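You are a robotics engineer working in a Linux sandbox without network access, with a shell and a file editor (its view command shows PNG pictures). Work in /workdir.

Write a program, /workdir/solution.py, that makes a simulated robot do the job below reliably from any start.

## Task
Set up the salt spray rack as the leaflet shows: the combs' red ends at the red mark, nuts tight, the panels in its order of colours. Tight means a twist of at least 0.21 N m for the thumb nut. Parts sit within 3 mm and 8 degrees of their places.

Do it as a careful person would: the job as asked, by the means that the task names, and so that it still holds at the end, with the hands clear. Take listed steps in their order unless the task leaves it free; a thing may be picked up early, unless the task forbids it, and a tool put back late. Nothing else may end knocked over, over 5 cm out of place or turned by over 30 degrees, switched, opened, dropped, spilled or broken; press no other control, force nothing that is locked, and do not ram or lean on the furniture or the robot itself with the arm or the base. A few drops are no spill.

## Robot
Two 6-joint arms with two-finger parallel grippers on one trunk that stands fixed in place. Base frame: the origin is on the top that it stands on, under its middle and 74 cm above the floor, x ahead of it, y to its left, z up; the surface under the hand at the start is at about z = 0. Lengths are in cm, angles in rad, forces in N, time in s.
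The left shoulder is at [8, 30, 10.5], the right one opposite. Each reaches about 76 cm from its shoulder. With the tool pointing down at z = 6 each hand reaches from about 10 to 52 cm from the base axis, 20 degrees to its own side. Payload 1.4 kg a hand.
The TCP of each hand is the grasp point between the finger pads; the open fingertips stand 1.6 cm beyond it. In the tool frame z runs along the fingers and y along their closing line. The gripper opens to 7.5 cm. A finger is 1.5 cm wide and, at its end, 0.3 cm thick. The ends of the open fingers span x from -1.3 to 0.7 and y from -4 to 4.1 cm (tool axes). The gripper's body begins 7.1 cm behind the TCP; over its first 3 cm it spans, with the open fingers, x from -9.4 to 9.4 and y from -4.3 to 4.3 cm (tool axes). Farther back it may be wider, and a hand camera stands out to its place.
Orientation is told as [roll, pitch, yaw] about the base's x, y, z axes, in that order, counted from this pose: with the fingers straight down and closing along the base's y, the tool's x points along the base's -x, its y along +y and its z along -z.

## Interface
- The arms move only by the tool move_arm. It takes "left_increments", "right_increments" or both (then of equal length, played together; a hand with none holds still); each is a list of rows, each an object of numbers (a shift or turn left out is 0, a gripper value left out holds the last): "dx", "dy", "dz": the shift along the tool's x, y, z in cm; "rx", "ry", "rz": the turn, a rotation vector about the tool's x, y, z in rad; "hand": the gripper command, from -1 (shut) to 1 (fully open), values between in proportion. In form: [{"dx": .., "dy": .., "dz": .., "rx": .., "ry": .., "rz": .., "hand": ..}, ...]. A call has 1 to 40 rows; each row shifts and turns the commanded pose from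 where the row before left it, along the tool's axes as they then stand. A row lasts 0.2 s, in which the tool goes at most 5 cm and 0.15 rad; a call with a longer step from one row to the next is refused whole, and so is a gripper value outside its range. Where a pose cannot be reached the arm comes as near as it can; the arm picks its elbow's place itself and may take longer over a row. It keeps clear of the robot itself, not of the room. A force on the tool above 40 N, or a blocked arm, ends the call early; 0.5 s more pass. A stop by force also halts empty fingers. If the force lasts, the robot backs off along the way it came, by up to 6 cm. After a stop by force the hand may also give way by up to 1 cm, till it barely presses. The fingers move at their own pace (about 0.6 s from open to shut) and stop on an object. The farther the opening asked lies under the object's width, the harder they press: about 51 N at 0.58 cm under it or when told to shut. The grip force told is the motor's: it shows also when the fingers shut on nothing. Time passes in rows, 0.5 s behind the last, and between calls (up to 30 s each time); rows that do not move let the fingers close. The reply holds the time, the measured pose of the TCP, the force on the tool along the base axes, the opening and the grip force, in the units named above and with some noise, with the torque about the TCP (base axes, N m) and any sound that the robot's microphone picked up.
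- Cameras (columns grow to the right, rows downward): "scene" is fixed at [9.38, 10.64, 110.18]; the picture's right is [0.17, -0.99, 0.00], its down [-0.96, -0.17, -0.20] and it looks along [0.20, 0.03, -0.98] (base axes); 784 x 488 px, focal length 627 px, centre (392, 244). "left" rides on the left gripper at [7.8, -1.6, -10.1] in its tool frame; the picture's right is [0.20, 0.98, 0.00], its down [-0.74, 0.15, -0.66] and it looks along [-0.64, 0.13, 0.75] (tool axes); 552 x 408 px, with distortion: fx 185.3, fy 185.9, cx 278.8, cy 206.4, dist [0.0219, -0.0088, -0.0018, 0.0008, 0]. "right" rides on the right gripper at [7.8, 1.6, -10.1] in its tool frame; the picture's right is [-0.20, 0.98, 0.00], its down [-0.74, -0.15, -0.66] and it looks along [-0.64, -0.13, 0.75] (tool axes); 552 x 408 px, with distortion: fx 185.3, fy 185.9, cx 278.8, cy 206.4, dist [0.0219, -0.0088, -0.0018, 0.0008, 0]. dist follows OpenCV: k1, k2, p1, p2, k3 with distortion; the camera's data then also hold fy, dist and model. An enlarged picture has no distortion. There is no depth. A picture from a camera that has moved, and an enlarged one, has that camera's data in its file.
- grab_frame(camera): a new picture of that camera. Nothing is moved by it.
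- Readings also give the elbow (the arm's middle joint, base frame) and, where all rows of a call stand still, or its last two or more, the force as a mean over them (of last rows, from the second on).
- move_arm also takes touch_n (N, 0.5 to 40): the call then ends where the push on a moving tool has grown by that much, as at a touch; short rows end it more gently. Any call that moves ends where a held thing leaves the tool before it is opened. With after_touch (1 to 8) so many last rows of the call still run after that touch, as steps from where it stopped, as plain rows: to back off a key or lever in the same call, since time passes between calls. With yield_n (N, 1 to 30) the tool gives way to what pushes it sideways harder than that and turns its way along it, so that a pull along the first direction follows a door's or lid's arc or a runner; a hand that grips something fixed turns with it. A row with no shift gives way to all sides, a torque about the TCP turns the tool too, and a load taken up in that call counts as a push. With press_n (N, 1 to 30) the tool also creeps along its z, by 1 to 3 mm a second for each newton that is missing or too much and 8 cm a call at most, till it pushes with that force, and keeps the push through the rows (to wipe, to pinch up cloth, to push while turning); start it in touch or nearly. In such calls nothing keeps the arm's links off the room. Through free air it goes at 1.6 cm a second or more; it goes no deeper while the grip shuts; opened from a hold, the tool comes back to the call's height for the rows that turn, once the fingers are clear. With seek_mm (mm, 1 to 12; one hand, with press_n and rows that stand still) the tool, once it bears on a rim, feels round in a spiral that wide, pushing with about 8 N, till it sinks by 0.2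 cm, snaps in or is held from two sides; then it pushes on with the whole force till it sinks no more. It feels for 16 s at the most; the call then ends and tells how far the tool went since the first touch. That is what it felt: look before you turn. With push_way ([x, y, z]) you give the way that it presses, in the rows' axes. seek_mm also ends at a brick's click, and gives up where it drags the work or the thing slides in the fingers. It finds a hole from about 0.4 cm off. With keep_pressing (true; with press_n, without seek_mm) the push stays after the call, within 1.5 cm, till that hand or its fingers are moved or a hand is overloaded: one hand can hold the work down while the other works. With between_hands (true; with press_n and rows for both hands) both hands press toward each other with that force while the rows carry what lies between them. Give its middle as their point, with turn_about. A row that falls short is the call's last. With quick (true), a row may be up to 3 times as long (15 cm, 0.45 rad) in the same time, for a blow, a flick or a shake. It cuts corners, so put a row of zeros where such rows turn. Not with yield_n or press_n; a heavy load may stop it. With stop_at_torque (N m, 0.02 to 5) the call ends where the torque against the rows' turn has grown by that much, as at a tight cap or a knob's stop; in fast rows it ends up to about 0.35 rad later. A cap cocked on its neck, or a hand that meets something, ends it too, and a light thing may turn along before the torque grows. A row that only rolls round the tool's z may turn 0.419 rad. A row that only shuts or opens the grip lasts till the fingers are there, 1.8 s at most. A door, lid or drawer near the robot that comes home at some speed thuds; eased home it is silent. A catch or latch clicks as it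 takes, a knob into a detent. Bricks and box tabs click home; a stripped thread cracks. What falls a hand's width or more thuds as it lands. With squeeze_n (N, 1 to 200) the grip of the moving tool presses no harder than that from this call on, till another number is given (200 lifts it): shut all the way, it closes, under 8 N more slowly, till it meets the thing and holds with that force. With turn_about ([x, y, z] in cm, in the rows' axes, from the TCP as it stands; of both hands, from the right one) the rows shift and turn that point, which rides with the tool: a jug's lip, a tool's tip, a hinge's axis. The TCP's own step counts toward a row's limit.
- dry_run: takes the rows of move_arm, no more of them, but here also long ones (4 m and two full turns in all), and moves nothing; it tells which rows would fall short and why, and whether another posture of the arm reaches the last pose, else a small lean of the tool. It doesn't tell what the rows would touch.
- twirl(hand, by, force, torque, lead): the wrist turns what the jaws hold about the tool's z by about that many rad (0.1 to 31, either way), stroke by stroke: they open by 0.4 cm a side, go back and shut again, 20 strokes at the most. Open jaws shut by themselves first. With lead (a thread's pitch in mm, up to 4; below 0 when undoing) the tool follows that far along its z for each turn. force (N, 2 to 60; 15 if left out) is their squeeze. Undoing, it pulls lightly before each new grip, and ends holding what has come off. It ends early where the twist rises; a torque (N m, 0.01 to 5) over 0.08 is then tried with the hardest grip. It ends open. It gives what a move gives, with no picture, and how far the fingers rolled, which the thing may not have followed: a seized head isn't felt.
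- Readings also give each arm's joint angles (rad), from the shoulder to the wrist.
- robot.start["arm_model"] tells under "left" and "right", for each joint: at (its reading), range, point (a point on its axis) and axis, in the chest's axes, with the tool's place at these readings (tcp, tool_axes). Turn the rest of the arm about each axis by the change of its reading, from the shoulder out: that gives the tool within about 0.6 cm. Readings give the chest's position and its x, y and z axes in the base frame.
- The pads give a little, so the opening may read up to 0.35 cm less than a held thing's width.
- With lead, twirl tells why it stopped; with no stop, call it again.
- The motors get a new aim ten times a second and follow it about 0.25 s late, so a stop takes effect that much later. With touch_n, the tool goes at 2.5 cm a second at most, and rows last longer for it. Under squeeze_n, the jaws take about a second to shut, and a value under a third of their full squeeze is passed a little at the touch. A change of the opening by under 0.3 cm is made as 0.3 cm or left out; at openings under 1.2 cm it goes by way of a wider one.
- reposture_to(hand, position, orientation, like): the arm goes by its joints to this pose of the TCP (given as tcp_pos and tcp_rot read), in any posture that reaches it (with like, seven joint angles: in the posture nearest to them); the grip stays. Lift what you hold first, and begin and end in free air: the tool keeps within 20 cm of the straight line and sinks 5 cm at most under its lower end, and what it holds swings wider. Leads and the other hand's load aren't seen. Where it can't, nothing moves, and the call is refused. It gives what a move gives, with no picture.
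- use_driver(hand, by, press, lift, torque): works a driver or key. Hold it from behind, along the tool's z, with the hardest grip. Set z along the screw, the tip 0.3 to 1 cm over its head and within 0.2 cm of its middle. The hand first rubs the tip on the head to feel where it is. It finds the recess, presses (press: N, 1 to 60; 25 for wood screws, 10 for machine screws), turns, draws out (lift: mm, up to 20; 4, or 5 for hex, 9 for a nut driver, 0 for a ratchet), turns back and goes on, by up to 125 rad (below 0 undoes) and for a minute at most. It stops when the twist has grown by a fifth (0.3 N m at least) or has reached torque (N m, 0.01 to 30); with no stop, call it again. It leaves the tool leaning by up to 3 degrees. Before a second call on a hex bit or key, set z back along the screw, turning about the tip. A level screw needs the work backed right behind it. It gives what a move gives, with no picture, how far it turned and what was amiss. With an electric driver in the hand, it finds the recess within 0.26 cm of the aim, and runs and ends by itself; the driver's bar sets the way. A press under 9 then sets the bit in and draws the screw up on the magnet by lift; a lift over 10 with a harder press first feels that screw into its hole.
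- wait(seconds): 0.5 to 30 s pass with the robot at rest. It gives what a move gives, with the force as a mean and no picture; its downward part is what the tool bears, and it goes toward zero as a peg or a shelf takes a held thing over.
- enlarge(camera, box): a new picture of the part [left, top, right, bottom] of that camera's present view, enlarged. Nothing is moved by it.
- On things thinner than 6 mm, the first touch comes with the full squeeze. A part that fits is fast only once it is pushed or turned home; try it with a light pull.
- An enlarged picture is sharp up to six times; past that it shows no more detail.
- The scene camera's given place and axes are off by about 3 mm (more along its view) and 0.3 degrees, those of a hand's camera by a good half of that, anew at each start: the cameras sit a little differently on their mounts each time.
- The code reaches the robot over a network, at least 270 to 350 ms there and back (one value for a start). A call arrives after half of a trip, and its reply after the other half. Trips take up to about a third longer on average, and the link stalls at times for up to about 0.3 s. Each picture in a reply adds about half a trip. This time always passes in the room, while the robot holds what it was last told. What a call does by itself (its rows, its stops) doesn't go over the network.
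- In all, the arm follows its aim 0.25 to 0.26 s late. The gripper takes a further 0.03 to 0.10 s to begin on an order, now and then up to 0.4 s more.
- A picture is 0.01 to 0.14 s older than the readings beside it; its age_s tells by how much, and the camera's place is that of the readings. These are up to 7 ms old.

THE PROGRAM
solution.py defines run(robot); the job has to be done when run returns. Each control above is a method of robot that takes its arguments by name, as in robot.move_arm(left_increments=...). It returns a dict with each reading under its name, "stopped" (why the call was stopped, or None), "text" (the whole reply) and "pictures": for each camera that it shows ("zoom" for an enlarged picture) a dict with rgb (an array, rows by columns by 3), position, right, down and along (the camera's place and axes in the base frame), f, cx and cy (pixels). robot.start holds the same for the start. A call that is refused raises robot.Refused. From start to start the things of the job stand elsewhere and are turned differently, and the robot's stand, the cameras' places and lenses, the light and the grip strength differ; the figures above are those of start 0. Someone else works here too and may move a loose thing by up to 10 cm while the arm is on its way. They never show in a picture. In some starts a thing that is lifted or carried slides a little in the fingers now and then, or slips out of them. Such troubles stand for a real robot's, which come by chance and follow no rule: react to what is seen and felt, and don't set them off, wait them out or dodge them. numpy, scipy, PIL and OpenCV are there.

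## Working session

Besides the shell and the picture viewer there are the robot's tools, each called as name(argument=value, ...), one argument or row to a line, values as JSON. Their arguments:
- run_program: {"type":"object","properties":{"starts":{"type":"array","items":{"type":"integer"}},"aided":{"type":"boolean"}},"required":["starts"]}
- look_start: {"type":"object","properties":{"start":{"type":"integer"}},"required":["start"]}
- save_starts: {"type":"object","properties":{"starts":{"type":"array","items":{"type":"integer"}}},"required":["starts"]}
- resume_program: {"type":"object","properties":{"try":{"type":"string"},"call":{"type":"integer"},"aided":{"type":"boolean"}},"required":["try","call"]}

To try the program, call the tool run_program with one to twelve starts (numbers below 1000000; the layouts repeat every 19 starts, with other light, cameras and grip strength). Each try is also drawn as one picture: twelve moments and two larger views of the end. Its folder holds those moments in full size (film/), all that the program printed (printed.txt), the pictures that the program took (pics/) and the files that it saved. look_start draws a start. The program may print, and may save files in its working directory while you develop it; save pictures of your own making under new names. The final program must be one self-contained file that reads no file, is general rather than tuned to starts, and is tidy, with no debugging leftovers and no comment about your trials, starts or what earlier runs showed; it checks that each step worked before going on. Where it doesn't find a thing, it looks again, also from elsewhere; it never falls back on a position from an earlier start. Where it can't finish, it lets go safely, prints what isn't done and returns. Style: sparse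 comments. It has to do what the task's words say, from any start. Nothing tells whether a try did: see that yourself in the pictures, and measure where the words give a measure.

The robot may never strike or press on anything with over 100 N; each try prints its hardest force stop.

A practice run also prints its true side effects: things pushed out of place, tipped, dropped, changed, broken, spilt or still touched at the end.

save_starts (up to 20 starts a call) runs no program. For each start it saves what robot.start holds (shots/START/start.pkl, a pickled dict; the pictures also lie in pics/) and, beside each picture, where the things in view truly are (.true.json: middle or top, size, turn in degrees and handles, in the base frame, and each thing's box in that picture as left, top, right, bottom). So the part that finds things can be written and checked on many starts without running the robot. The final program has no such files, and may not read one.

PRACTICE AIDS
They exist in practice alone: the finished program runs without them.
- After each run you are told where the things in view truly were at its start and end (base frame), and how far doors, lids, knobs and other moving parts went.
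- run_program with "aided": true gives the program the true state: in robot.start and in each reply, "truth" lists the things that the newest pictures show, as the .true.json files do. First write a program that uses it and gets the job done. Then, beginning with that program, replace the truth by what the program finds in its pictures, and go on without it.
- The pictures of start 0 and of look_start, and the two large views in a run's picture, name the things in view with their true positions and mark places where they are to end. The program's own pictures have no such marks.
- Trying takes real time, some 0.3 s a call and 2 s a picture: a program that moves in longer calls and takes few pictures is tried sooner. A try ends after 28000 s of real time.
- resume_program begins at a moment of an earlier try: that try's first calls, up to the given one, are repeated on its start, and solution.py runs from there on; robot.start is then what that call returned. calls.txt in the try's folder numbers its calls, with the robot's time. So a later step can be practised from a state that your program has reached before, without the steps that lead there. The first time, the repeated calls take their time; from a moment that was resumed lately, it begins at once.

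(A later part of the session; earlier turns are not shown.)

```bash
cd /workdir; wc -l src/*.py dev/*.py; cat dev/build.sh; cat src/p0_geom.py src/p1_arm.py
```

```text
    88 src/p0_geom.py
   208 src/p1_arm.py
   291 src/p2_shapes.py
   282 src/p3_vision.py
   331 src/p4_world.py
   146 src/p5_plan.py
   220 src/p6_grips.py
   363 src/p7_job.py
    18 dev/a3.py
    22 dev/a4.py
    35 dev/a5.py
    16 dev/a6.py
    17 dev/a7.py
    12 dev/a8.py
    12 dev/a9.py
    21 dev/c1.py
    18 dev/dims.py
    22 dev/e1.py
    23 dev/e2.py
    52 dev/e3.py
    33 dev/e4.py
    19 dev/e5.py
    22 dev/e6.py
    28 dev/e7.py
    42 dev/e8.py
    22 dev/fake.py
    40 dev/g1.py
    25 dev/g2.py
    71 dev/k.py
    18 dev/kin0.py
    14 dev/m1.py
     7 dev/m2.py
     7 dev/m3.py
    20 dev/m4.py
     7 dev/mkworlds.py
    29 dev/ortho.py
    18 dev/pk.py
    12 dev/sheet.py
     8 dev/t1.py
    22 dev/t10.py
     6 dev/t11.py
    19 dev/t12.py
    30 dev/t13.py
    27 dev/t2.py
    20 dev/t3.py
    25 dev/t4.py
    28 dev/t5.py
    23 dev/t6.py
    22 dev/t7.py
    22 dev/t8.py
    34 dev/t9.py
   138 dev/v0.py
    25 dev/viz.py
  3080 total
#!/bin/bash
cd /workdir/src; cat p[0-9]_*.py > /tmp/t.py
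if [ -n "$1" ]; then cat /tmp/t.py /workdir/dev/$1 > /workdir/solution.py; fi
"""Sets up the salt spray rack as its leaflet shows. Lengths are in cm, angles in rad."""
import itertools
from collections import namedtuple

import cv2
import numpy as np
from numpy.linalg import inv, norm
from scipy.linalg import block_diag
from scipy.ndimage import gaussian_filter1d
from scipy.optimize import linear_sum_assignment
from scipy.sparse.csgraph import dijkstra
from scipy.spatial import ConvexHull
from scipy.spatial.transform import Rotation

DEG = np.pi / 180
UP = np.array([0.0, 0.0, 1.0])
RNG = np.random.default_rng(0)


class Trouble(Exception):
    """A step did not work and has to be tried anew."""


# ---------------------------------------------------------------- geometry

def turn(axis, angle):
    c, s = np.cos(angle), np.sin(angle)
    i, j = (axis + 1) % 3, (axis + 2) % 3
    T = np.tile(np.eye(4), np.shape(angle) + (1, 1))
    T[..., i, i], T[..., i, j], T[..., j, i], T[..., j, j] = c, -s, s, c
    return T


def rx(angle):
    return turn(0, angle)


def ry(angle):
    return turn(1, angle)


def rz(angle):
    return turn(2, angle)


def shift(x=0.0, y=0.0, z=0.0):
    p = np.stack(np.broadcast_arrays(x, y, z), -1)
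    T = np.tile(np.eye(4), p.shape[:-1] + (1, 1))
    T[..., :3, 3] = p
    return T


def apply(T, X):
    return X @ np.swapaxes(T[..., :3, :3], -1, -2) + T[..., None, :3, 3]


def twist(d):
    T = shift(*d[:3])
    T[:3, :3] = Rotation.from_rotvec(d[3:]).as_matrix()
    return T


def untwist(T):
    return np.r_[T[:3, 3], Rotation.from_matrix(T[:3, :3]).as_rotvec()]


def adjoint(T):
    R, A = T[:3, :3], np.zeros((6, 6))
    A[:3, :3] = A[3:, 3:] = R
    A[:3, 3:] = np.cross(T[:3, 3], R.T).T
    return A


def blend(A, B, t):
    return A @ twist(t * untwist(inv(A) @ B))


def spread(shifts, turns):
    return np.diag(np.r_[np.ones(3) * shifts, np.ones(3) * turns * DEG] ** 2)


def unit(v):
    return v / np.maximum(norm(v, axis=-1, keepdims=True), 1e-9)


def ramp(x, low, high):
    return np.clip((x - low) / (high - low), 0, 1)


# ---------------------------------------------------------------- arms

DOWN = ry(np.pi)
LINKS = [(2, 0, 0), (0, 0, 26.4), (24.5, 0, 6), (0, 0, -7.4), (0, 0, 0)]
AXES = [2, 1, 1, 1, 0, 2]
FLANGE = shift(-4.4, 0, -16.63) @ DOWN
LOW = np.array([-2.4, -1.45, -1.4, -3.0, -1.4, -1.98])
HIGH = np.array([2.4, 1.98, 1.41, -0.09, 1.4, 1.98])
FRICTION = np.array([0.55, 1.1, 0.9, 0.95, 0.75, 0.8]) * DEG
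OPEN = 7.5
REST = np.array([0, -0.5, 0.15, -0.14, 0, 0])


class Arm:
    def __init__(self, robot, name):
        self.robot, self.name = robot, name
        self.side = 1 if name == "left" else -1
        self.root = np.array([6.0, 30.0 * self.side, 10.5])
        self.held = self.family = None
        self.travel, self.errors = np.zeros(6), np.zeros(24)
        self.q = None
        self.read(robot.start)
        self.command = self.q.copy()
        self.lag_fit = np.zeros((6, 4))
        self.lag_fit[:, 1] = FRICTION
        self.lag_cov = np.tile(np.diag([0.15, 0.3, 0.5, 0.4]) ** 2 * DEG ** 2, (6, 1, 1))
        self.boost = np.zeros((2, 6))

    def frames(self, q):
        F = [shift(*self.root) @ rz(q[..., 0])]
        for j, link in enumerate(LINKS, 1):
            F.append(F[-1] @ shift(*link) @ turn(AXES[j], q[..., j]))
        return np.stack(F + [F[-1] @ FLANGE], -3)

    def tool(self, q):
        return self.frames(q)[..., 6, :, :]

    def jacobian(self, q):
        """Twist of the tool, in its own axes, for each joint."""
        F = inv(self.tool(q)) @ self.frames(q)[:6]
        axes = F[np.arange(6), :3, AXES]
        return np.vstack([np.cross(F[:, :3, 3], axes).T, axes.T])

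    def solve(self, T):
        W = T @ inv(FLANGE)
        w = W[..., :3, 3] - self.root
        swing = np.arctan2(w[..., 1], w[..., 0])
        M = rz(-swing) @ W
        pitch = np.arctan2(M[..., 0, 2], M[..., 2, 2])
        pitch = np.where(pitch > 2.2, pitch - 2 * np.pi, pitch)
        lean, roll = -np.arcsin(np.clip(M[..., 1, 2], -1, 1)), np.arctan2(M[..., 1, 0], M[..., 1, 1])
        r, z = np.hypot(w[..., 0], w[..., 1]) - 2 + 7.4 * np.sin(pitch), w[..., 2] + 7.4 * np.cos(pitch)
        upper, fore = 26.4, np.hypot(24.5, 6)
        bend = np.arccos(np.clip((r * r + z * z - upper ** 2 - fore ** 2) / (2 * upper * fore), -1, 1))
        shoulder = np.arctan2(r, z) - np.arctan2(fore * np.sin(bend), upper + fore * np.cos(bend))
        elbow = bend - np.arctan2(24.5, 6)
        q = np.stack([swing, shoulder, elbow, pitch - shoulder - elbow, lean, roll], -1)
        return q, np.minimum(bend - 0.45, (np.hypot(w[..., 0], w[..., 1]) - 6) / 20)

    @staticmethod
    def loads(q):
        """Rough gravity moment on each joint, 1 being a large one."""
        level, pitch = q[..., 1] + q[..., 2], q[..., 1:4].sum(-1)
        wrist = -0.8 * np.sin(pitch)
        elbow = 0.82 * np.cos(level) + 0.2 * np.sin(level) + 0.5 * wrist
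        side = -0.35 * np.sin(q[..., 4]) * np.cos(pitch)
        return np.stack([0 * side, 0.88 * np.sin(q[..., 1]) + 0.6 * elbow, elbow, wrist, side, 0 * side], -1)

    def true_angles(self, q):
        offset, sag, play, _ = self.errors.reshape(4, 6)
        return q + offset + play + sag * self.loads(q)

    def mounting(self):
        return shift(*self.root) @ twist(self.errors[18:]) @ shift(*-self.root)

    def true_frames(self, q):
        return self.mounting() @ self.frames(self.true_angles(q))

    def true_tool(self, q=None):
        return self.true_frames(self.q if q is None else q)[..., 6, :, :]

    def reach(self, T):
        """Readings at which the tool truly has these poses, and how far inside the limits they lie."""
        true, room = self.solve(inv(self.mounting()) @ T)
        q = 2 * true - self.true_angles(true)
        q += true - self.true_angles(q)
        return q, np.minimum(room, np.minimum(q - LOW, HIGH - q).min(-1))

    def read(self, reply):
        n, s = self.name, self.side
        a = reply[n + "_joint angles"]
        q = np.array([-s * a[0], a[1], a[3] - np.pi / 2, a[4] - np.pi / 2, s * (a[5] - np.pi / 2), s * a[6]])
        roll, pitch, yaw = reply[n + "_tcp_rot"]
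        T = shift(*reply[n + "_tcp_pos"]) @ rz(yaw) @ ry(pitch) @ rx(roll) @ DOWN
        self.note(q, T)
        self.width = reply[n + "_width"]
        self.force = np.array(reply[n + "_force"])

    def note(self, q, T):
        weight = np.array([80.0] * 3 + [1100.0] * 3)
        J = self.jacobian(q) * weight[:, None]
        q = q + np.linalg.solve(J.T @ J + 1e6 * np.eye(6), J.T @ (untwist(inv(self.tool(q)) @ T) * weight))
        if self.q is not None:
            self.travel += np.abs(q - self.q)
        self.q = q

    def lag_terms(self, q, way):
        load = self.loads(q)
        return np.stack([np.ones(6), way * np.ones(6), load, np.abs(load) * way], 1)

    def lag(self, q, way):
        """How far the command must lead each joint to move it that way (0: to leave it at rest)."""
        return (self.lag_terms(q, way) * self.lag_fit).sum(1)

    def learn_lag(self, way, moved):
        terms = self.lag_terms(self.q, way)
        for j in np.flatnonzero(moved):
            P = self.lag_cov[j] + np.diag([0.03, 0.03, 0, 0]) ** 2 * DEG ** 2
            gain = P @ terms[j] / (terms[j] @ P @ terms[j] + (0.18 * DEG) ** 2)
            miss = self.command[j] - self.q[j] - terms[j] @ self.lag_fit[j]
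            self.lag_fit[j] += gain * np.clip(miss, -DEG, DEG)
            self.lag_cov[j] = P - np.outer(gain, terms[j] @ P)

    def play(self, commands, opening=None, **options):
        """Sends joint commands as rows; raises Trouble if the robot stops them."""
        limit = (13.0, 0.4) if options.get("quick") else (4.5, 0.14)
        steps, last = [], self.command
        for goal in np.clip(commands, LOW - 0.04, HIGH + 0.04):
            for n in itertools.count(1):
                Q = np.linspace(last, goal, n + 1)
                T = self.tool(Q)
                D = np.array([untwist(d) for d in inv(T[:-1]) @ T[1:]])
                if norm(D[:, :3], axis=1).max() < limit[0] and norm(D[:, 3:], axis=1).max() < limit[1]:
                    break
            steps += zip(Q[1:], D)
            last = goal
        for i in range(0, len(steps), 40):
            rows = [dict(zip(("dx", "dy", "dz", "rx", "ry", "rz"), map(float, d))) for _, d in steps[i:i + 40]]
            if opening is not None:
                rows[0]["hand"] = float(np.clip(2 * opening / OPEN - 1, -1, 1))
            reply = self.robot.move_arm(**{self.name + "_increments": rows}, **options)
            self.read(reply)
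            self.command = steps[i:i + 40][-1][0]
            if reply["stopped"]:
                self.command = self.q.copy()
                raise Trouble(f"the {self.name} arm was stopped: {reply['stopped']}")

    def open(self, opening):
        self.play([self.command], min(opening, OPEN))

    def shut(self, squeeze):
        self.play([self.command], 0, squeeze_n=squeeze)

    def resync(self):
        """Makes the commanded pose known again by naming the present one."""
        q = np.clip(self.q + self.lag(self.q, 0), LOW - 0.04, HIGH + 0.04)
        T = self.tool(q)
        angles = Rotation.from_matrix((T @ DOWN)[:3, :3]).as_euler("xyz")
        self.read(self.robot.reposture_to(hand=self.name, position=T[:3, 3].tolist(), orientation=angles.tolist()))
        self.command = q

    def follow(self, path, learn=True):
        """Runs along joint waypoints, leading each joint by its friction and easing into the end."""
        path = list(np.vstack([self.q, path]))
        while np.abs(path[-1] - path[-2]).max() > 0.7 * DEG:
            path.insert(-1, 0.35 * path[-2] + 0.65 * path[-1])
        way, run, commands = np.zeros(6), np.zeros(6), []
        for before, after in zip(path, path[1:]):
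            step = after - before
            run = np.where(step * run < 0, step, run + step)
            new = np.clip(run / (0.25 * DEG), -1, 1)
            if np.abs(new - way).max() > 0.8:
                commands.append(before + self.lag(before, new))
            way = new
            commands.append(after + self.lag(after, way))
        self.play(commands)
        if learn:
            self.learn_lag(way, np.abs(run) > 1.2 * DEG)

    def nudge(self, change):
        """Moves joints by fractions of a degree with short pulses."""
        q, way = self.q, np.sign(change) * (np.abs(change) > 0.03 * DEG)
        slot = ((way > 0).astype(int), np.arange(6))
        pulse = q + self.lag(q, way) + way * (self.boost[slot] + 1.4 * np.abs(change))
        self.play([pulse, pulse, q + change + self.lag(q, 0)])
        short = np.abs(way) * (change - (self.q - q)) * way
        self.boost[slot] = np.clip(self.boost[slot] + 0.9 * np.clip(short, -0.4 * DEG, 0.3 * DEG), -0.6 * DEG, 0.9 * DEG)

    def settle(self, goal, frame, tolerance, tries=8):
        """Brings a frame that rides on the tool within tolerance of where the goal angles put it."""
        target = self.tool(goal) @ frame
        for attempt in range(tries + 1):
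            error = untwist(inv(self.tool(self.q) @ frame) @ target) / tolerance
            if np.abs(error).max() < 1 or attempt == tries:
                return np.abs(error).max()
            J = adjoint(inv(frame)) @ self.jacobian(self.q) / tolerance[:, None]
            for joints in ([3, 4, 5], [0, 3, 4, 5], [0, 1, 3, 4, 5], [0, 2, 3, 4, 5], [0, 1, 2, 3, 4, 5]):
                change = np.zeros(6)
                A = J[:, joints]
                change[joints] = np.linalg.solve(A.T @ A + np.eye(len(joints)) * (0.3 / DEG) ** 2, A.T @ error)
                if np.abs(error - J @ change).max() < 0.65:
                    break
            if np.abs(change).max() > 1.0 * DEG:
                self.follow([self.q + change])
            else:
                self.nudge(change)
```

```bash
cd /workdir; cat src/p2_shapes.py
```

```text
# ---------------------------------------------------------------- shapes

PLAIN, SOLID, WHITE, DARK, RED, BLUE, YELLOW, ORANGE, PAINT = range(9)
PLATE = 1.2
GROOVES = (-1.5, -5.9)
STUD_X, STUD_Y, STUD_TOP = 13.8, -3.7, 4.9
RING_X, RING_Y = 7.5, 5.1
LEAN = 20 * DEG
SLOTS = -9.97 + 3.5 * np.arange(6)
BLOCK_SLOTS = -10.0 + 4.0 * np.arange(6)
PAGE = shift(z=0.3) @ rx(60 * DEG)


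def box(x0, x1, y0, y1, z0, z1):
    return np.array(list(itertools.product((x0, x1), (y0, y1), (z0, z1))), float)


def rectangle(x0, x1, y0, y1, z):
    return np.array([(x0, y0, z), (x1, y0, z), (x1, y1, z), (x0, y1, z)], float)


def circle(r, z, centre=(0, 0), n=32):
    t = np.arange(n) * 2 * np.pi / n
    r = r * (1 + 3.3 / n ** 2)
    return np.c_[centre[0] + r * np.cos(t), centre[1] + r * np.sin(t), np.full(n, z)]


def lathe(profile, centre=(0, 0), n=32):
    return np.vstack([circle(r, z, centre, n) for r, z in profile])


def grid(xs, ys, zs):
    return np.array(list(itertools.product(xs, ys, zs)), float)


class Shape:
    """Convex solids for contact and occlusion, edges for fitting, coloured spots for finding."""

    def __init__(self, name, count=1):
        self.name, self.count = name, count
        self.solids, self.corners = [], []
        self.edges, self.spots, self.balls = np.zeros((0, 17)), np.zeros((0, 5)), np.zeros((0, 4))
        self.round, self.lift, self.patches = False, 0.015, []
        self.rests = [np.eye(4)]
        self.twins = [np.eye(4)]

    def edge(self, a, b, n1, n2, crease, colour, inward):
        self.edges = np.vstack([self.edges, np.r_[a, b, n1, n2, crease, colour, inward]])

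    def solid(self, V, colour=None, crease=0.9, above=-9.0):
        hull = ConvexHull(V)
        self.solids.append(np.unique(hull.equations.round(4), axis=0))
        self.corners.append(V[hull.vertices])
        for f, neighbours in enumerate(hull.neighbors if colour is not None else []):
            for k, g in enumerate(neighbours):
                n1, n2 = hull.equations[[f, g], :3]
                a, b = V[np.delete(hull.simplices[f], k)]
                if g > f and n1 @ n2 < 0.9999 and max(a[2], b[2]) > above:
                    self.edge(a, b, n1, n2, n1 @ n2 < crease, colour, -n1 - n2)

    def outline(self, P, colour=PLAIN, normal=UP):
        for a, b in zip(P, np.roll(P, -1, 0)):
            self.edge(a, b, normal, np.zeros(3), 1, colour, P.mean(0) - (a + b) / 2)

    def spot(self, P, colour, weight):
        self.spots = np.vstack([self.spots, np.c_[P, np.full(len(P), colour), np.full(len(P), weight / len(P))]])

    def ball(self, P, radius):
        self.balls = np.vstack([self.balls, np.c_[P, np.full(len(P), radius)]])


def make_base():
    s = Shape("base")
    s.solid(np.vstack([box(-16.2, 16.2, -8.5, 8.5, 0.15, PLATE - 0.15), box(-16.05, 16.05, -8.35, 8.35, 0, PLATE)]),
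            SOLID, crease=-1)
    s.outline(rectangle(-15.3, -11.7, 1.5, 3.1, PLATE), RED)
    for y in GROOVES:
        s.outline(rectangle(-15.15, 15.15, y - 0.72, y + 0.72, PLATE + 0.45))
        s.outline(rectangle(-15.35, 15.35, y - 0.92, y + 0.92, PLATE + 0.45))
    for k in (-1, 1):
        for r in (2.3, 2.62):
            s.outline(circle(r, PLATE + 0.5, (k * RING_X, RING_Y)))
        s.solid(lathe([(0.39, PLATE), (0.39, STUD_TOP - 0.12), (0.29, STUD_TOP)], (k * STUD_X, STUD_Y), 16), WHITE,
                crease=-1, above=PLATE + 0.1)
    s.anchor, s.colour, s.pitch = np.array([-13.5, 2.3, PLATE]), RED, 4 * DEG
    s.spot(grid(np.linspace(-15, 15, 8), np.linspace(-7.5, 7.5, 4), [PLATE]), SOLID, 0.7)
    s.spot(grid((-14.5, -13.5, -12.5), [2.3], [PLATE]), RED, 0.3)
    s.spot(np.vstack([grid(np.linspace(-15, 15, 6), (-10, 10), [0.5]), grid((-17.7, 17.7), (-6, 0, 6), [0.5])]),
           SOLID, -0.6)
    return s


def make_comb():
    s = Shape("comb", 2)
    profile = [(-15, 0), (-15, 1), (-11.6, 1), (-11.6, 3.2)]
    for x in SLOTS:
        mouth, throat = x + 2.4 * np.tan(LEAN), x + 2.0 * np.tan(LEAN)
        profile += [(mouth - 0.35, 3.2), (throat - 0.15, 2.8), (x - 0.15, 0.8), (x + 0.15, 0.8), (throat + 0.15, 2.8),
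                    (mouth + 0.35, 3.2)]
    P = np.array([(x, 0, z) for x, z in profile + [(11.6, 3.2), (11.6, 1), (15, 1), (15, 0)]], float)
    across = np.array([0, 0.6, 0])
    normals = np.cross(unit(np.roll(P, -1, 0) - P), [0, 1, 0])
    for a, b, n, before in zip(P, np.roll(P, -1, 0), normals, np.roll(normals, 1, 0)):
        in_slot = max(abs(a[0]), abs(b[0])) < 11 and min(a[2], b[2]) < 3
        colour = RED if max(a[0], b[0]) < -9.4 and min(a[2], b[2]) > 0.9 else WHITE if min(a[2], b[2]) > 0.9 else PLAIN
        if not in_slot or min(a[2], b[2]) > 2.7:
            for k in (-1, 1):
                s.edge(a + k * across, b + k * across, n, k * unit(across), 1, PLAIN if in_slot else colour,
                       -n - k * across)
        if abs(a[0]) > 11 or a[2] > 3:
            s.edge(a - across, a + across, n, before, 1, PLAIN, -n - before)
    s.solid(box(-15, 15, -0.6, 0.6, 0, 1))
    s.solid(box(-11.6, 11.6, -0.6, 0.6, 0, 3.2))
    s.anchor, s.colour, s.pitch = np.array([-10.6, 0, 2.6]), RED, 1.5 * DEG
    s.spot(np.array([(-14, 0, 0.9), (-12.7, 0, 0.9), (-10.6, 0, 2.2), (-10.6, 0, 3.1)]), RED, 0.35)
    s.spot(np.vstack([grid(SLOTS + 2.6, [0], [3.2]), [(13.5, 0, 1)]]), WHITE, 0.35)
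    s.spot(grid(np.linspace(-8, 14, 8), [0], [0.9]), SOLID, 0.3)
    s.spot(grid(np.linspace(-12, 12, 7), (-3.5, 3.5), [1.6]), WHITE, -0.4)
    s.spot(np.array([(-17, 0, 1), (-11, -3.5, 1.6), (-11, 3.5, 1.6), (-6, 0, 2)]), RED, -0.3)
    s.ball(grid(np.linspace(-14.5, 14.5, 30), [0], [0.55]), 0.6)
    s.ball(grid(np.linspace(-11, 11, 23), [0], [2.6]), 0.7)
    s.rests += [shift(z=0.6) @ rx(k * np.pi / 2) for k in (-1, 1)]
    return s


def make_bar():
    s = Shape("bar", 2)
    s.solid(box(-1, 1, -3.6, 3.6, -0.5, 0.5), BLUE)
    for k in (-1, 1):
        s.outline(circle(0.5, 0.5 * k, n=16), normal=k * UP)
    s.anchor, s.colour, s.pitch = np.zeros(3), BLUE, 10 * DEG
    s.spot(grid((-0.6, 0.6), (-3.1, -1.2, 1.2, 3.1), [0.2]), BLUE, 1)
    s.spot(np.vstack([grid((-2.2, 2.2), (-3, -1, 1, 3), [0]), grid([0], (-4.8, 4.8), [0])]), BLUE, -0.8)
    s.ball(grid((-0.5, 0.5), np.linspace(-3.1, 3.1, 8), [0]), 0.55)
    s.rests = [shift(z=0.5), shift(z=1.0) @ ry(np.pi / 2)]
    s.twins = [np.eye(4), rx(np.pi), ry(np.pi), rz(np.pi)]
    return s


def make_nut():
    s = Shape("nut", 2)
    s.solid(lathe([(1.4, 0.6), (1.4, 1.6)]), YELLOW)
    s.solid(lathe([(0.9, 0), (0.9, 0.6)]), YELLOW)
    s.outline(circle(0.42, 1.6, n=16))
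    s.outline(circle(0.42, 0, n=16), normal=-UP)
    s.anchor, s.colour, s.pitch, s.round = np.array([0, 0, 1.1]), YELLOW, 20 * DEG, True
    s.spot(lathe([(1.0, 0.9), (1.0, 1.4)], n=6), YELLOW, 1)
    s.spot(circle(2.8, 1.0, n=8), YELLOW, -0.9)
    s.ball(circle(0.85, 1.1, n=8), 0.6)
    s.ball(circle(0.5, 0.4, n=5), 0.42)
    s.rests += [shift(z=1.6) @ rx(np.pi), shift(z=1.4) @ rx(np.pi / 2)]
    return s


def make_cylinder():
    s = Shape("cylinder", 2)
    s.solid(lathe([(2.2, 0), (2.2, 0.6), (2.1, 0.7)]), BLUE, crease=-1)
    s.solid(lathe([(1.45, 0.7), (1.45, 10)]), SOLID, above=1)
    s.outline(circle(1.28, 10))
    s.anchor, s.colour, s.pitch, s.round = np.array([0, 0, 0.4]), BLUE, 10 * DEG, True
    s.spot(circle(1.8, 0.4, n=10), BLUE, 0.8)
    s.spot(grid([0], [0], np.linspace(3, 9.5, 5)), SOLID, 0.3)
    s.spot(circle(3.6, 0.4, n=10), BLUE, -0.7)
    s.ball(circle(1.75, 0.42, n=14), 0.5)
    s.ball(grid([0], [0], np.linspace(1.6, 8.8, 7)), 1.6)
    s.rests += [shift(z=2.195) @ rx(np.pi / 2 + np.arctan(0.75 / 9.4))]
    return s


def make_funnel():
    s = Shape("funnel", 2)
    s.solid(lathe([(0.43, 3.0), (2.9, 7.0), (2.9, 7.8)]), ORANGE, crease=-1, above=3.1)
    s.solid(lathe([(0.35, 0), (0.43, 3.0)], n=16), ORANGE, crease=-1)
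    s.anchor, s.colour, s.pitch, s.round = np.array([0, 0, 6.3]), ORANGE, 10 * DEG, True
    s.spot(lathe([(2.5, 7.4), (1.5, 5.3)], n=8), ORANGE, 0.75)
    s.spot(grid([0], [0], (0.5, 1.5, 2.5, 3.5)), ORANGE, 0.25)
    s.spot(np.vstack([lathe([(4.2, 7.6), (3.4, 3.0)], n=8)]), ORANGE, -0.6)
    s.ball(circle(2.35, 7.3, n=14), 0.65)
    s.ball(np.array([(0, 0, 5.9)]), 1.9)
    s.ball(np.array([(0, 0, 4.3)]), 1.1)
    s.ball(grid([0], [0], np.linspace(0.4, 3, 5)), 0.45)
    s.rests += [shift(z=0.33) @ rx(np.pi / 2 - np.arctan(2.55 / 7)), shift(z=7.8) @ rx(np.pi)]
    s.lift = 0.4
    return s


def make_panel():
    s = Shape("panel", 6)
    s.solid(box(-0.1, 0.1, -3.5, 3.5, 0, 10), SOLID)
    s.anchor, s.colour, s.pitch = np.array([0, 0, 5.0]), SOLID, 8 * DEG
    s.spot(grid([0], (-3, -1, 1, 3), np.linspace(0.5, 9.5, 5)), SOLID, 1)
    s.spot(np.vstack([grid([0], (-4.3, 4.3), (1, 4, 6, 9)), grid([0], (-2, 2), (-0.8, 10.8))]), SOLID, -0.8)
    s.ball(grid([0], np.linspace(-3.25, 3.25, 8), np.linspace(0.25, 9.75, 11)), 0.3)
    s.rests = [shift(z=0.1) @ ry(np.pi / 2)]
    s.twins = [np.eye(4), rz(np.pi)]
    s.patches = [grid([0], np.linspace(-3, 3, 9), np.linspace(3.5, 9.4, 9))]
    return s


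def make_block(filled=()):
    s = Shape("block")
    s.solid(box(-11.5, 11.5, -2.5, 2.5, 0, 0.6), SOLID, above=0.1)
    for x in BLOCK_SLOTS:
        s.solid(box(x - 0.93, x + 0.93, -2.5, 2.5, 0, 2.6), PLAIN, above=1)
    s.anchor, s.colour, s.pitch = np.array([-10, 0, 2.0]), SOLID, 4 * DEG
    s.spot(grid(np.linspace(-11, 11, 8), (-1.8, 1.8), [0.8]), SOLID, 0.4 if filled else 1)
    s.spot(np.vstack([grid(BLOCK_SLOTS, (-5, 5), [0.5]), grid((-13.5, 13.5), (-2, 2), [0.5])]), SOLID, -0.3 if filled else -0.8)
    for x in filled:
        s.solid(box(x - 0.1, x + 0.1, -3.5, 3.5, 0.6, 10.6), SOLID)
        s.spot(grid([x], (-2.7, 0, 2.7), (6, 9.7)), PAINT, 0.5 / len(filled))
        s.spot(grid([x], (-2.7, 0, 2.7), (6, 9.7)), SOLID, 0.4 / len(filled))
        s.spot(grid([x], (-5, 5), [10]), SOLID, -0.25 / len(filled))
    if len(filled) == len(BLOCK_SLOTS):
        s.anchor, s.colour = np.array([-10, 0, 8.0]), PAINT
    return s


def make_stand():
    s = Shape("stand")
    s.solid(box(-7, 7, -2.5, 2.5, 0, 0.8), SOLID)
    for x in (-4.5, 4.5):
        s.solid(lathe([(1.2, 0.8), (1.2, 4.8)], (x, 0), 20), PLAIN, above=1)
        s.outline(circle(0.92, 4.8, (x, 0), 20), DARK)
    s.anchor, s.colour, s.pitch = np.array([0, 0, 0.8]), SOLID, 8 * DEG
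    s.spot(grid(np.linspace(-6.4, 6.4, 6), (-1.9, 1.9), [0.6]), SOLID, 0.75)
    s.spot(grid((-4.5, 4.5), [0], [4.8]), DARK, 0.25)
    s.spot(np.vstack([grid((-6, -2, 2, 6), (-3.9, 3.9), [0.4]), grid((-8.4, 8.4), (-1.5, 1.5), [0.4])]), SOLID, -0.8)
    return s


def make_leaflet():
    s = Shape("leaflet")
    facing = PAGE[:3, 2]
    s.solid(np.vstack([apply(PAGE, box(-21, 21, 0, 29.7, -0.3, -0.05)), rectangle(-21, 21, 0.3, 15, 0)]))
    s.outline(apply(PAGE, rectangle(-21, 21, 0, 29.7, 0)), WHITE, facing)
    s.outline(apply(PAGE, rectangle(3.5, 16.5, 1.07, 7.82, 0)), DARK, facing)
    for u in (7.0, 13.0):
        s.outline(apply(PAGE, circle(1.13, 0, (u, 6.47), 16)), ORANGE, facing)
    s.anchor, s.colour, s.pitch = apply(PAGE, np.array([[7.0, 6.47, 0]]))[0], ORANGE, 3 * DEG
    s.spot(apply(PAGE, grid((7, 13), [6.47], [0])), ORANGE, 0.4)
    s.spot(apply(PAGE, grid((4.3, 10, 15.7), (5, 7.2), [0])), DARK, 0.3)
    s.spot(apply(PAGE, grid((-17, -2, 1.7, 18.5), (2, 7), [0])), WHITE, 0.3)
    s.spot(apply(PAGE, grid((-23, 23), (2, 8), [0])), WHITE, -0.2)
    s.patches = [apply(PAGE, grid(u + np.linspace(-0.25, 0.35, 4), np.linspace(1.8, 4.15, 9), [0]))
                 for u in 6.7 + 1.41 * np.arange(6)]
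    return s


def make_finger():
    """One finger, its pad in the plane y = 0; rows hold z, back x, front x and thickness."""
    s = Shape("finger")
    rows = [(1.65, -0.8, 0.7, 0.3), (0.7, -1.5, 0.75, 0.5), (-0.3, -2.3, 0.8, 0.75), (-1.5, -3.4, 0.9, 1.1),
            (-2.8, -4.5, 1.0, 1.6), (-4.3, -6.5, 1.1, 2.0), (-5.6, -10, 1.2, 2.4)]
    s.solid(np.vstack([box(x0, x1, 0, t, z, z) for z, x0, x1, t in rows]))
    for z, x0, x1, t in rows:
        r = t / 2
        xs = np.linspace(x0 + r, x1 - r, int((x1 - x0) / max(0.55, 1.5 * r)) + 1)
        s.ball(grid(xs, [r], [min(z, 1.65 - r)]), r)
    return s


def make_palm():
    s = Shape("palm")
    s.solid(box(-9.6, 1.2, -4.4, 4.4, -8.8, -5.8))
    s.solid(lathe([(3.0, -8.8), (3.0, -19)], (-4.4, 0), 12))
    return s


BASE, COMB, BAR, NUT, CYLINDER, FUNNEL = make_base(), make_comb(), make_bar(), make_nut(), make_cylinder(), make_funnel()
PANEL, BLOCK, STAND, LEAFLET, FINGER, PALM = make_panel(), make_block(), make_stand(), make_leaflet(), make_finger(), make_palm()
MIRROR = np.diag([1.0, -1, 1, 1])


def line_of_balls(link, a, b, n, radius):
    return np.c_[np.linspace(a, b, n), np.full(n, radius), np.full(n, link)]


def arm_balls(side, opening):
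    """Rows of x, y, z, radius and the number of the frame that carries the ball."""
    finger = np.c_[FINGER.balls + [0, opening / 2, 0, 0], np.full(len(FINGER.balls), 6)]
    palm = [line_of_balls(6, (-8.2, y, -7.4), (-0.2, y, -7.4), 4, 1.9) for y in (-3, 0, 3)]
    return np.vstack([finger, finger * [1, -1, 1, 1, 1], *palm,
                      line_of_balls(6, (-4.4, 0, -10.5), (-4.4, 0, -17), 3, 3.8),
                      line_of_balls(6, (0, -0.5 * side, -11.8), (6, -1.4 * side, -11.8), 3, 1.4),
                      line_of_balls(6, (8.8, -1.7 * side, -11), (8.8, -1.7 * side, -11), 1, 2.5),
                      line_of_balls(4, (0, 0, 0), (0, 0, 7.4), 3, 4.8),
                      line_of_balls(2, (0, 0, 0), (3, 0, 6), 2, 5.0),
                      line_of_balls(2, (7, 0, 6), (21, 0, 6), 4, 4.3),
                      line_of_balls(1, (0, 0, 6), (0, 0, 22), 5, 4.8)])
```

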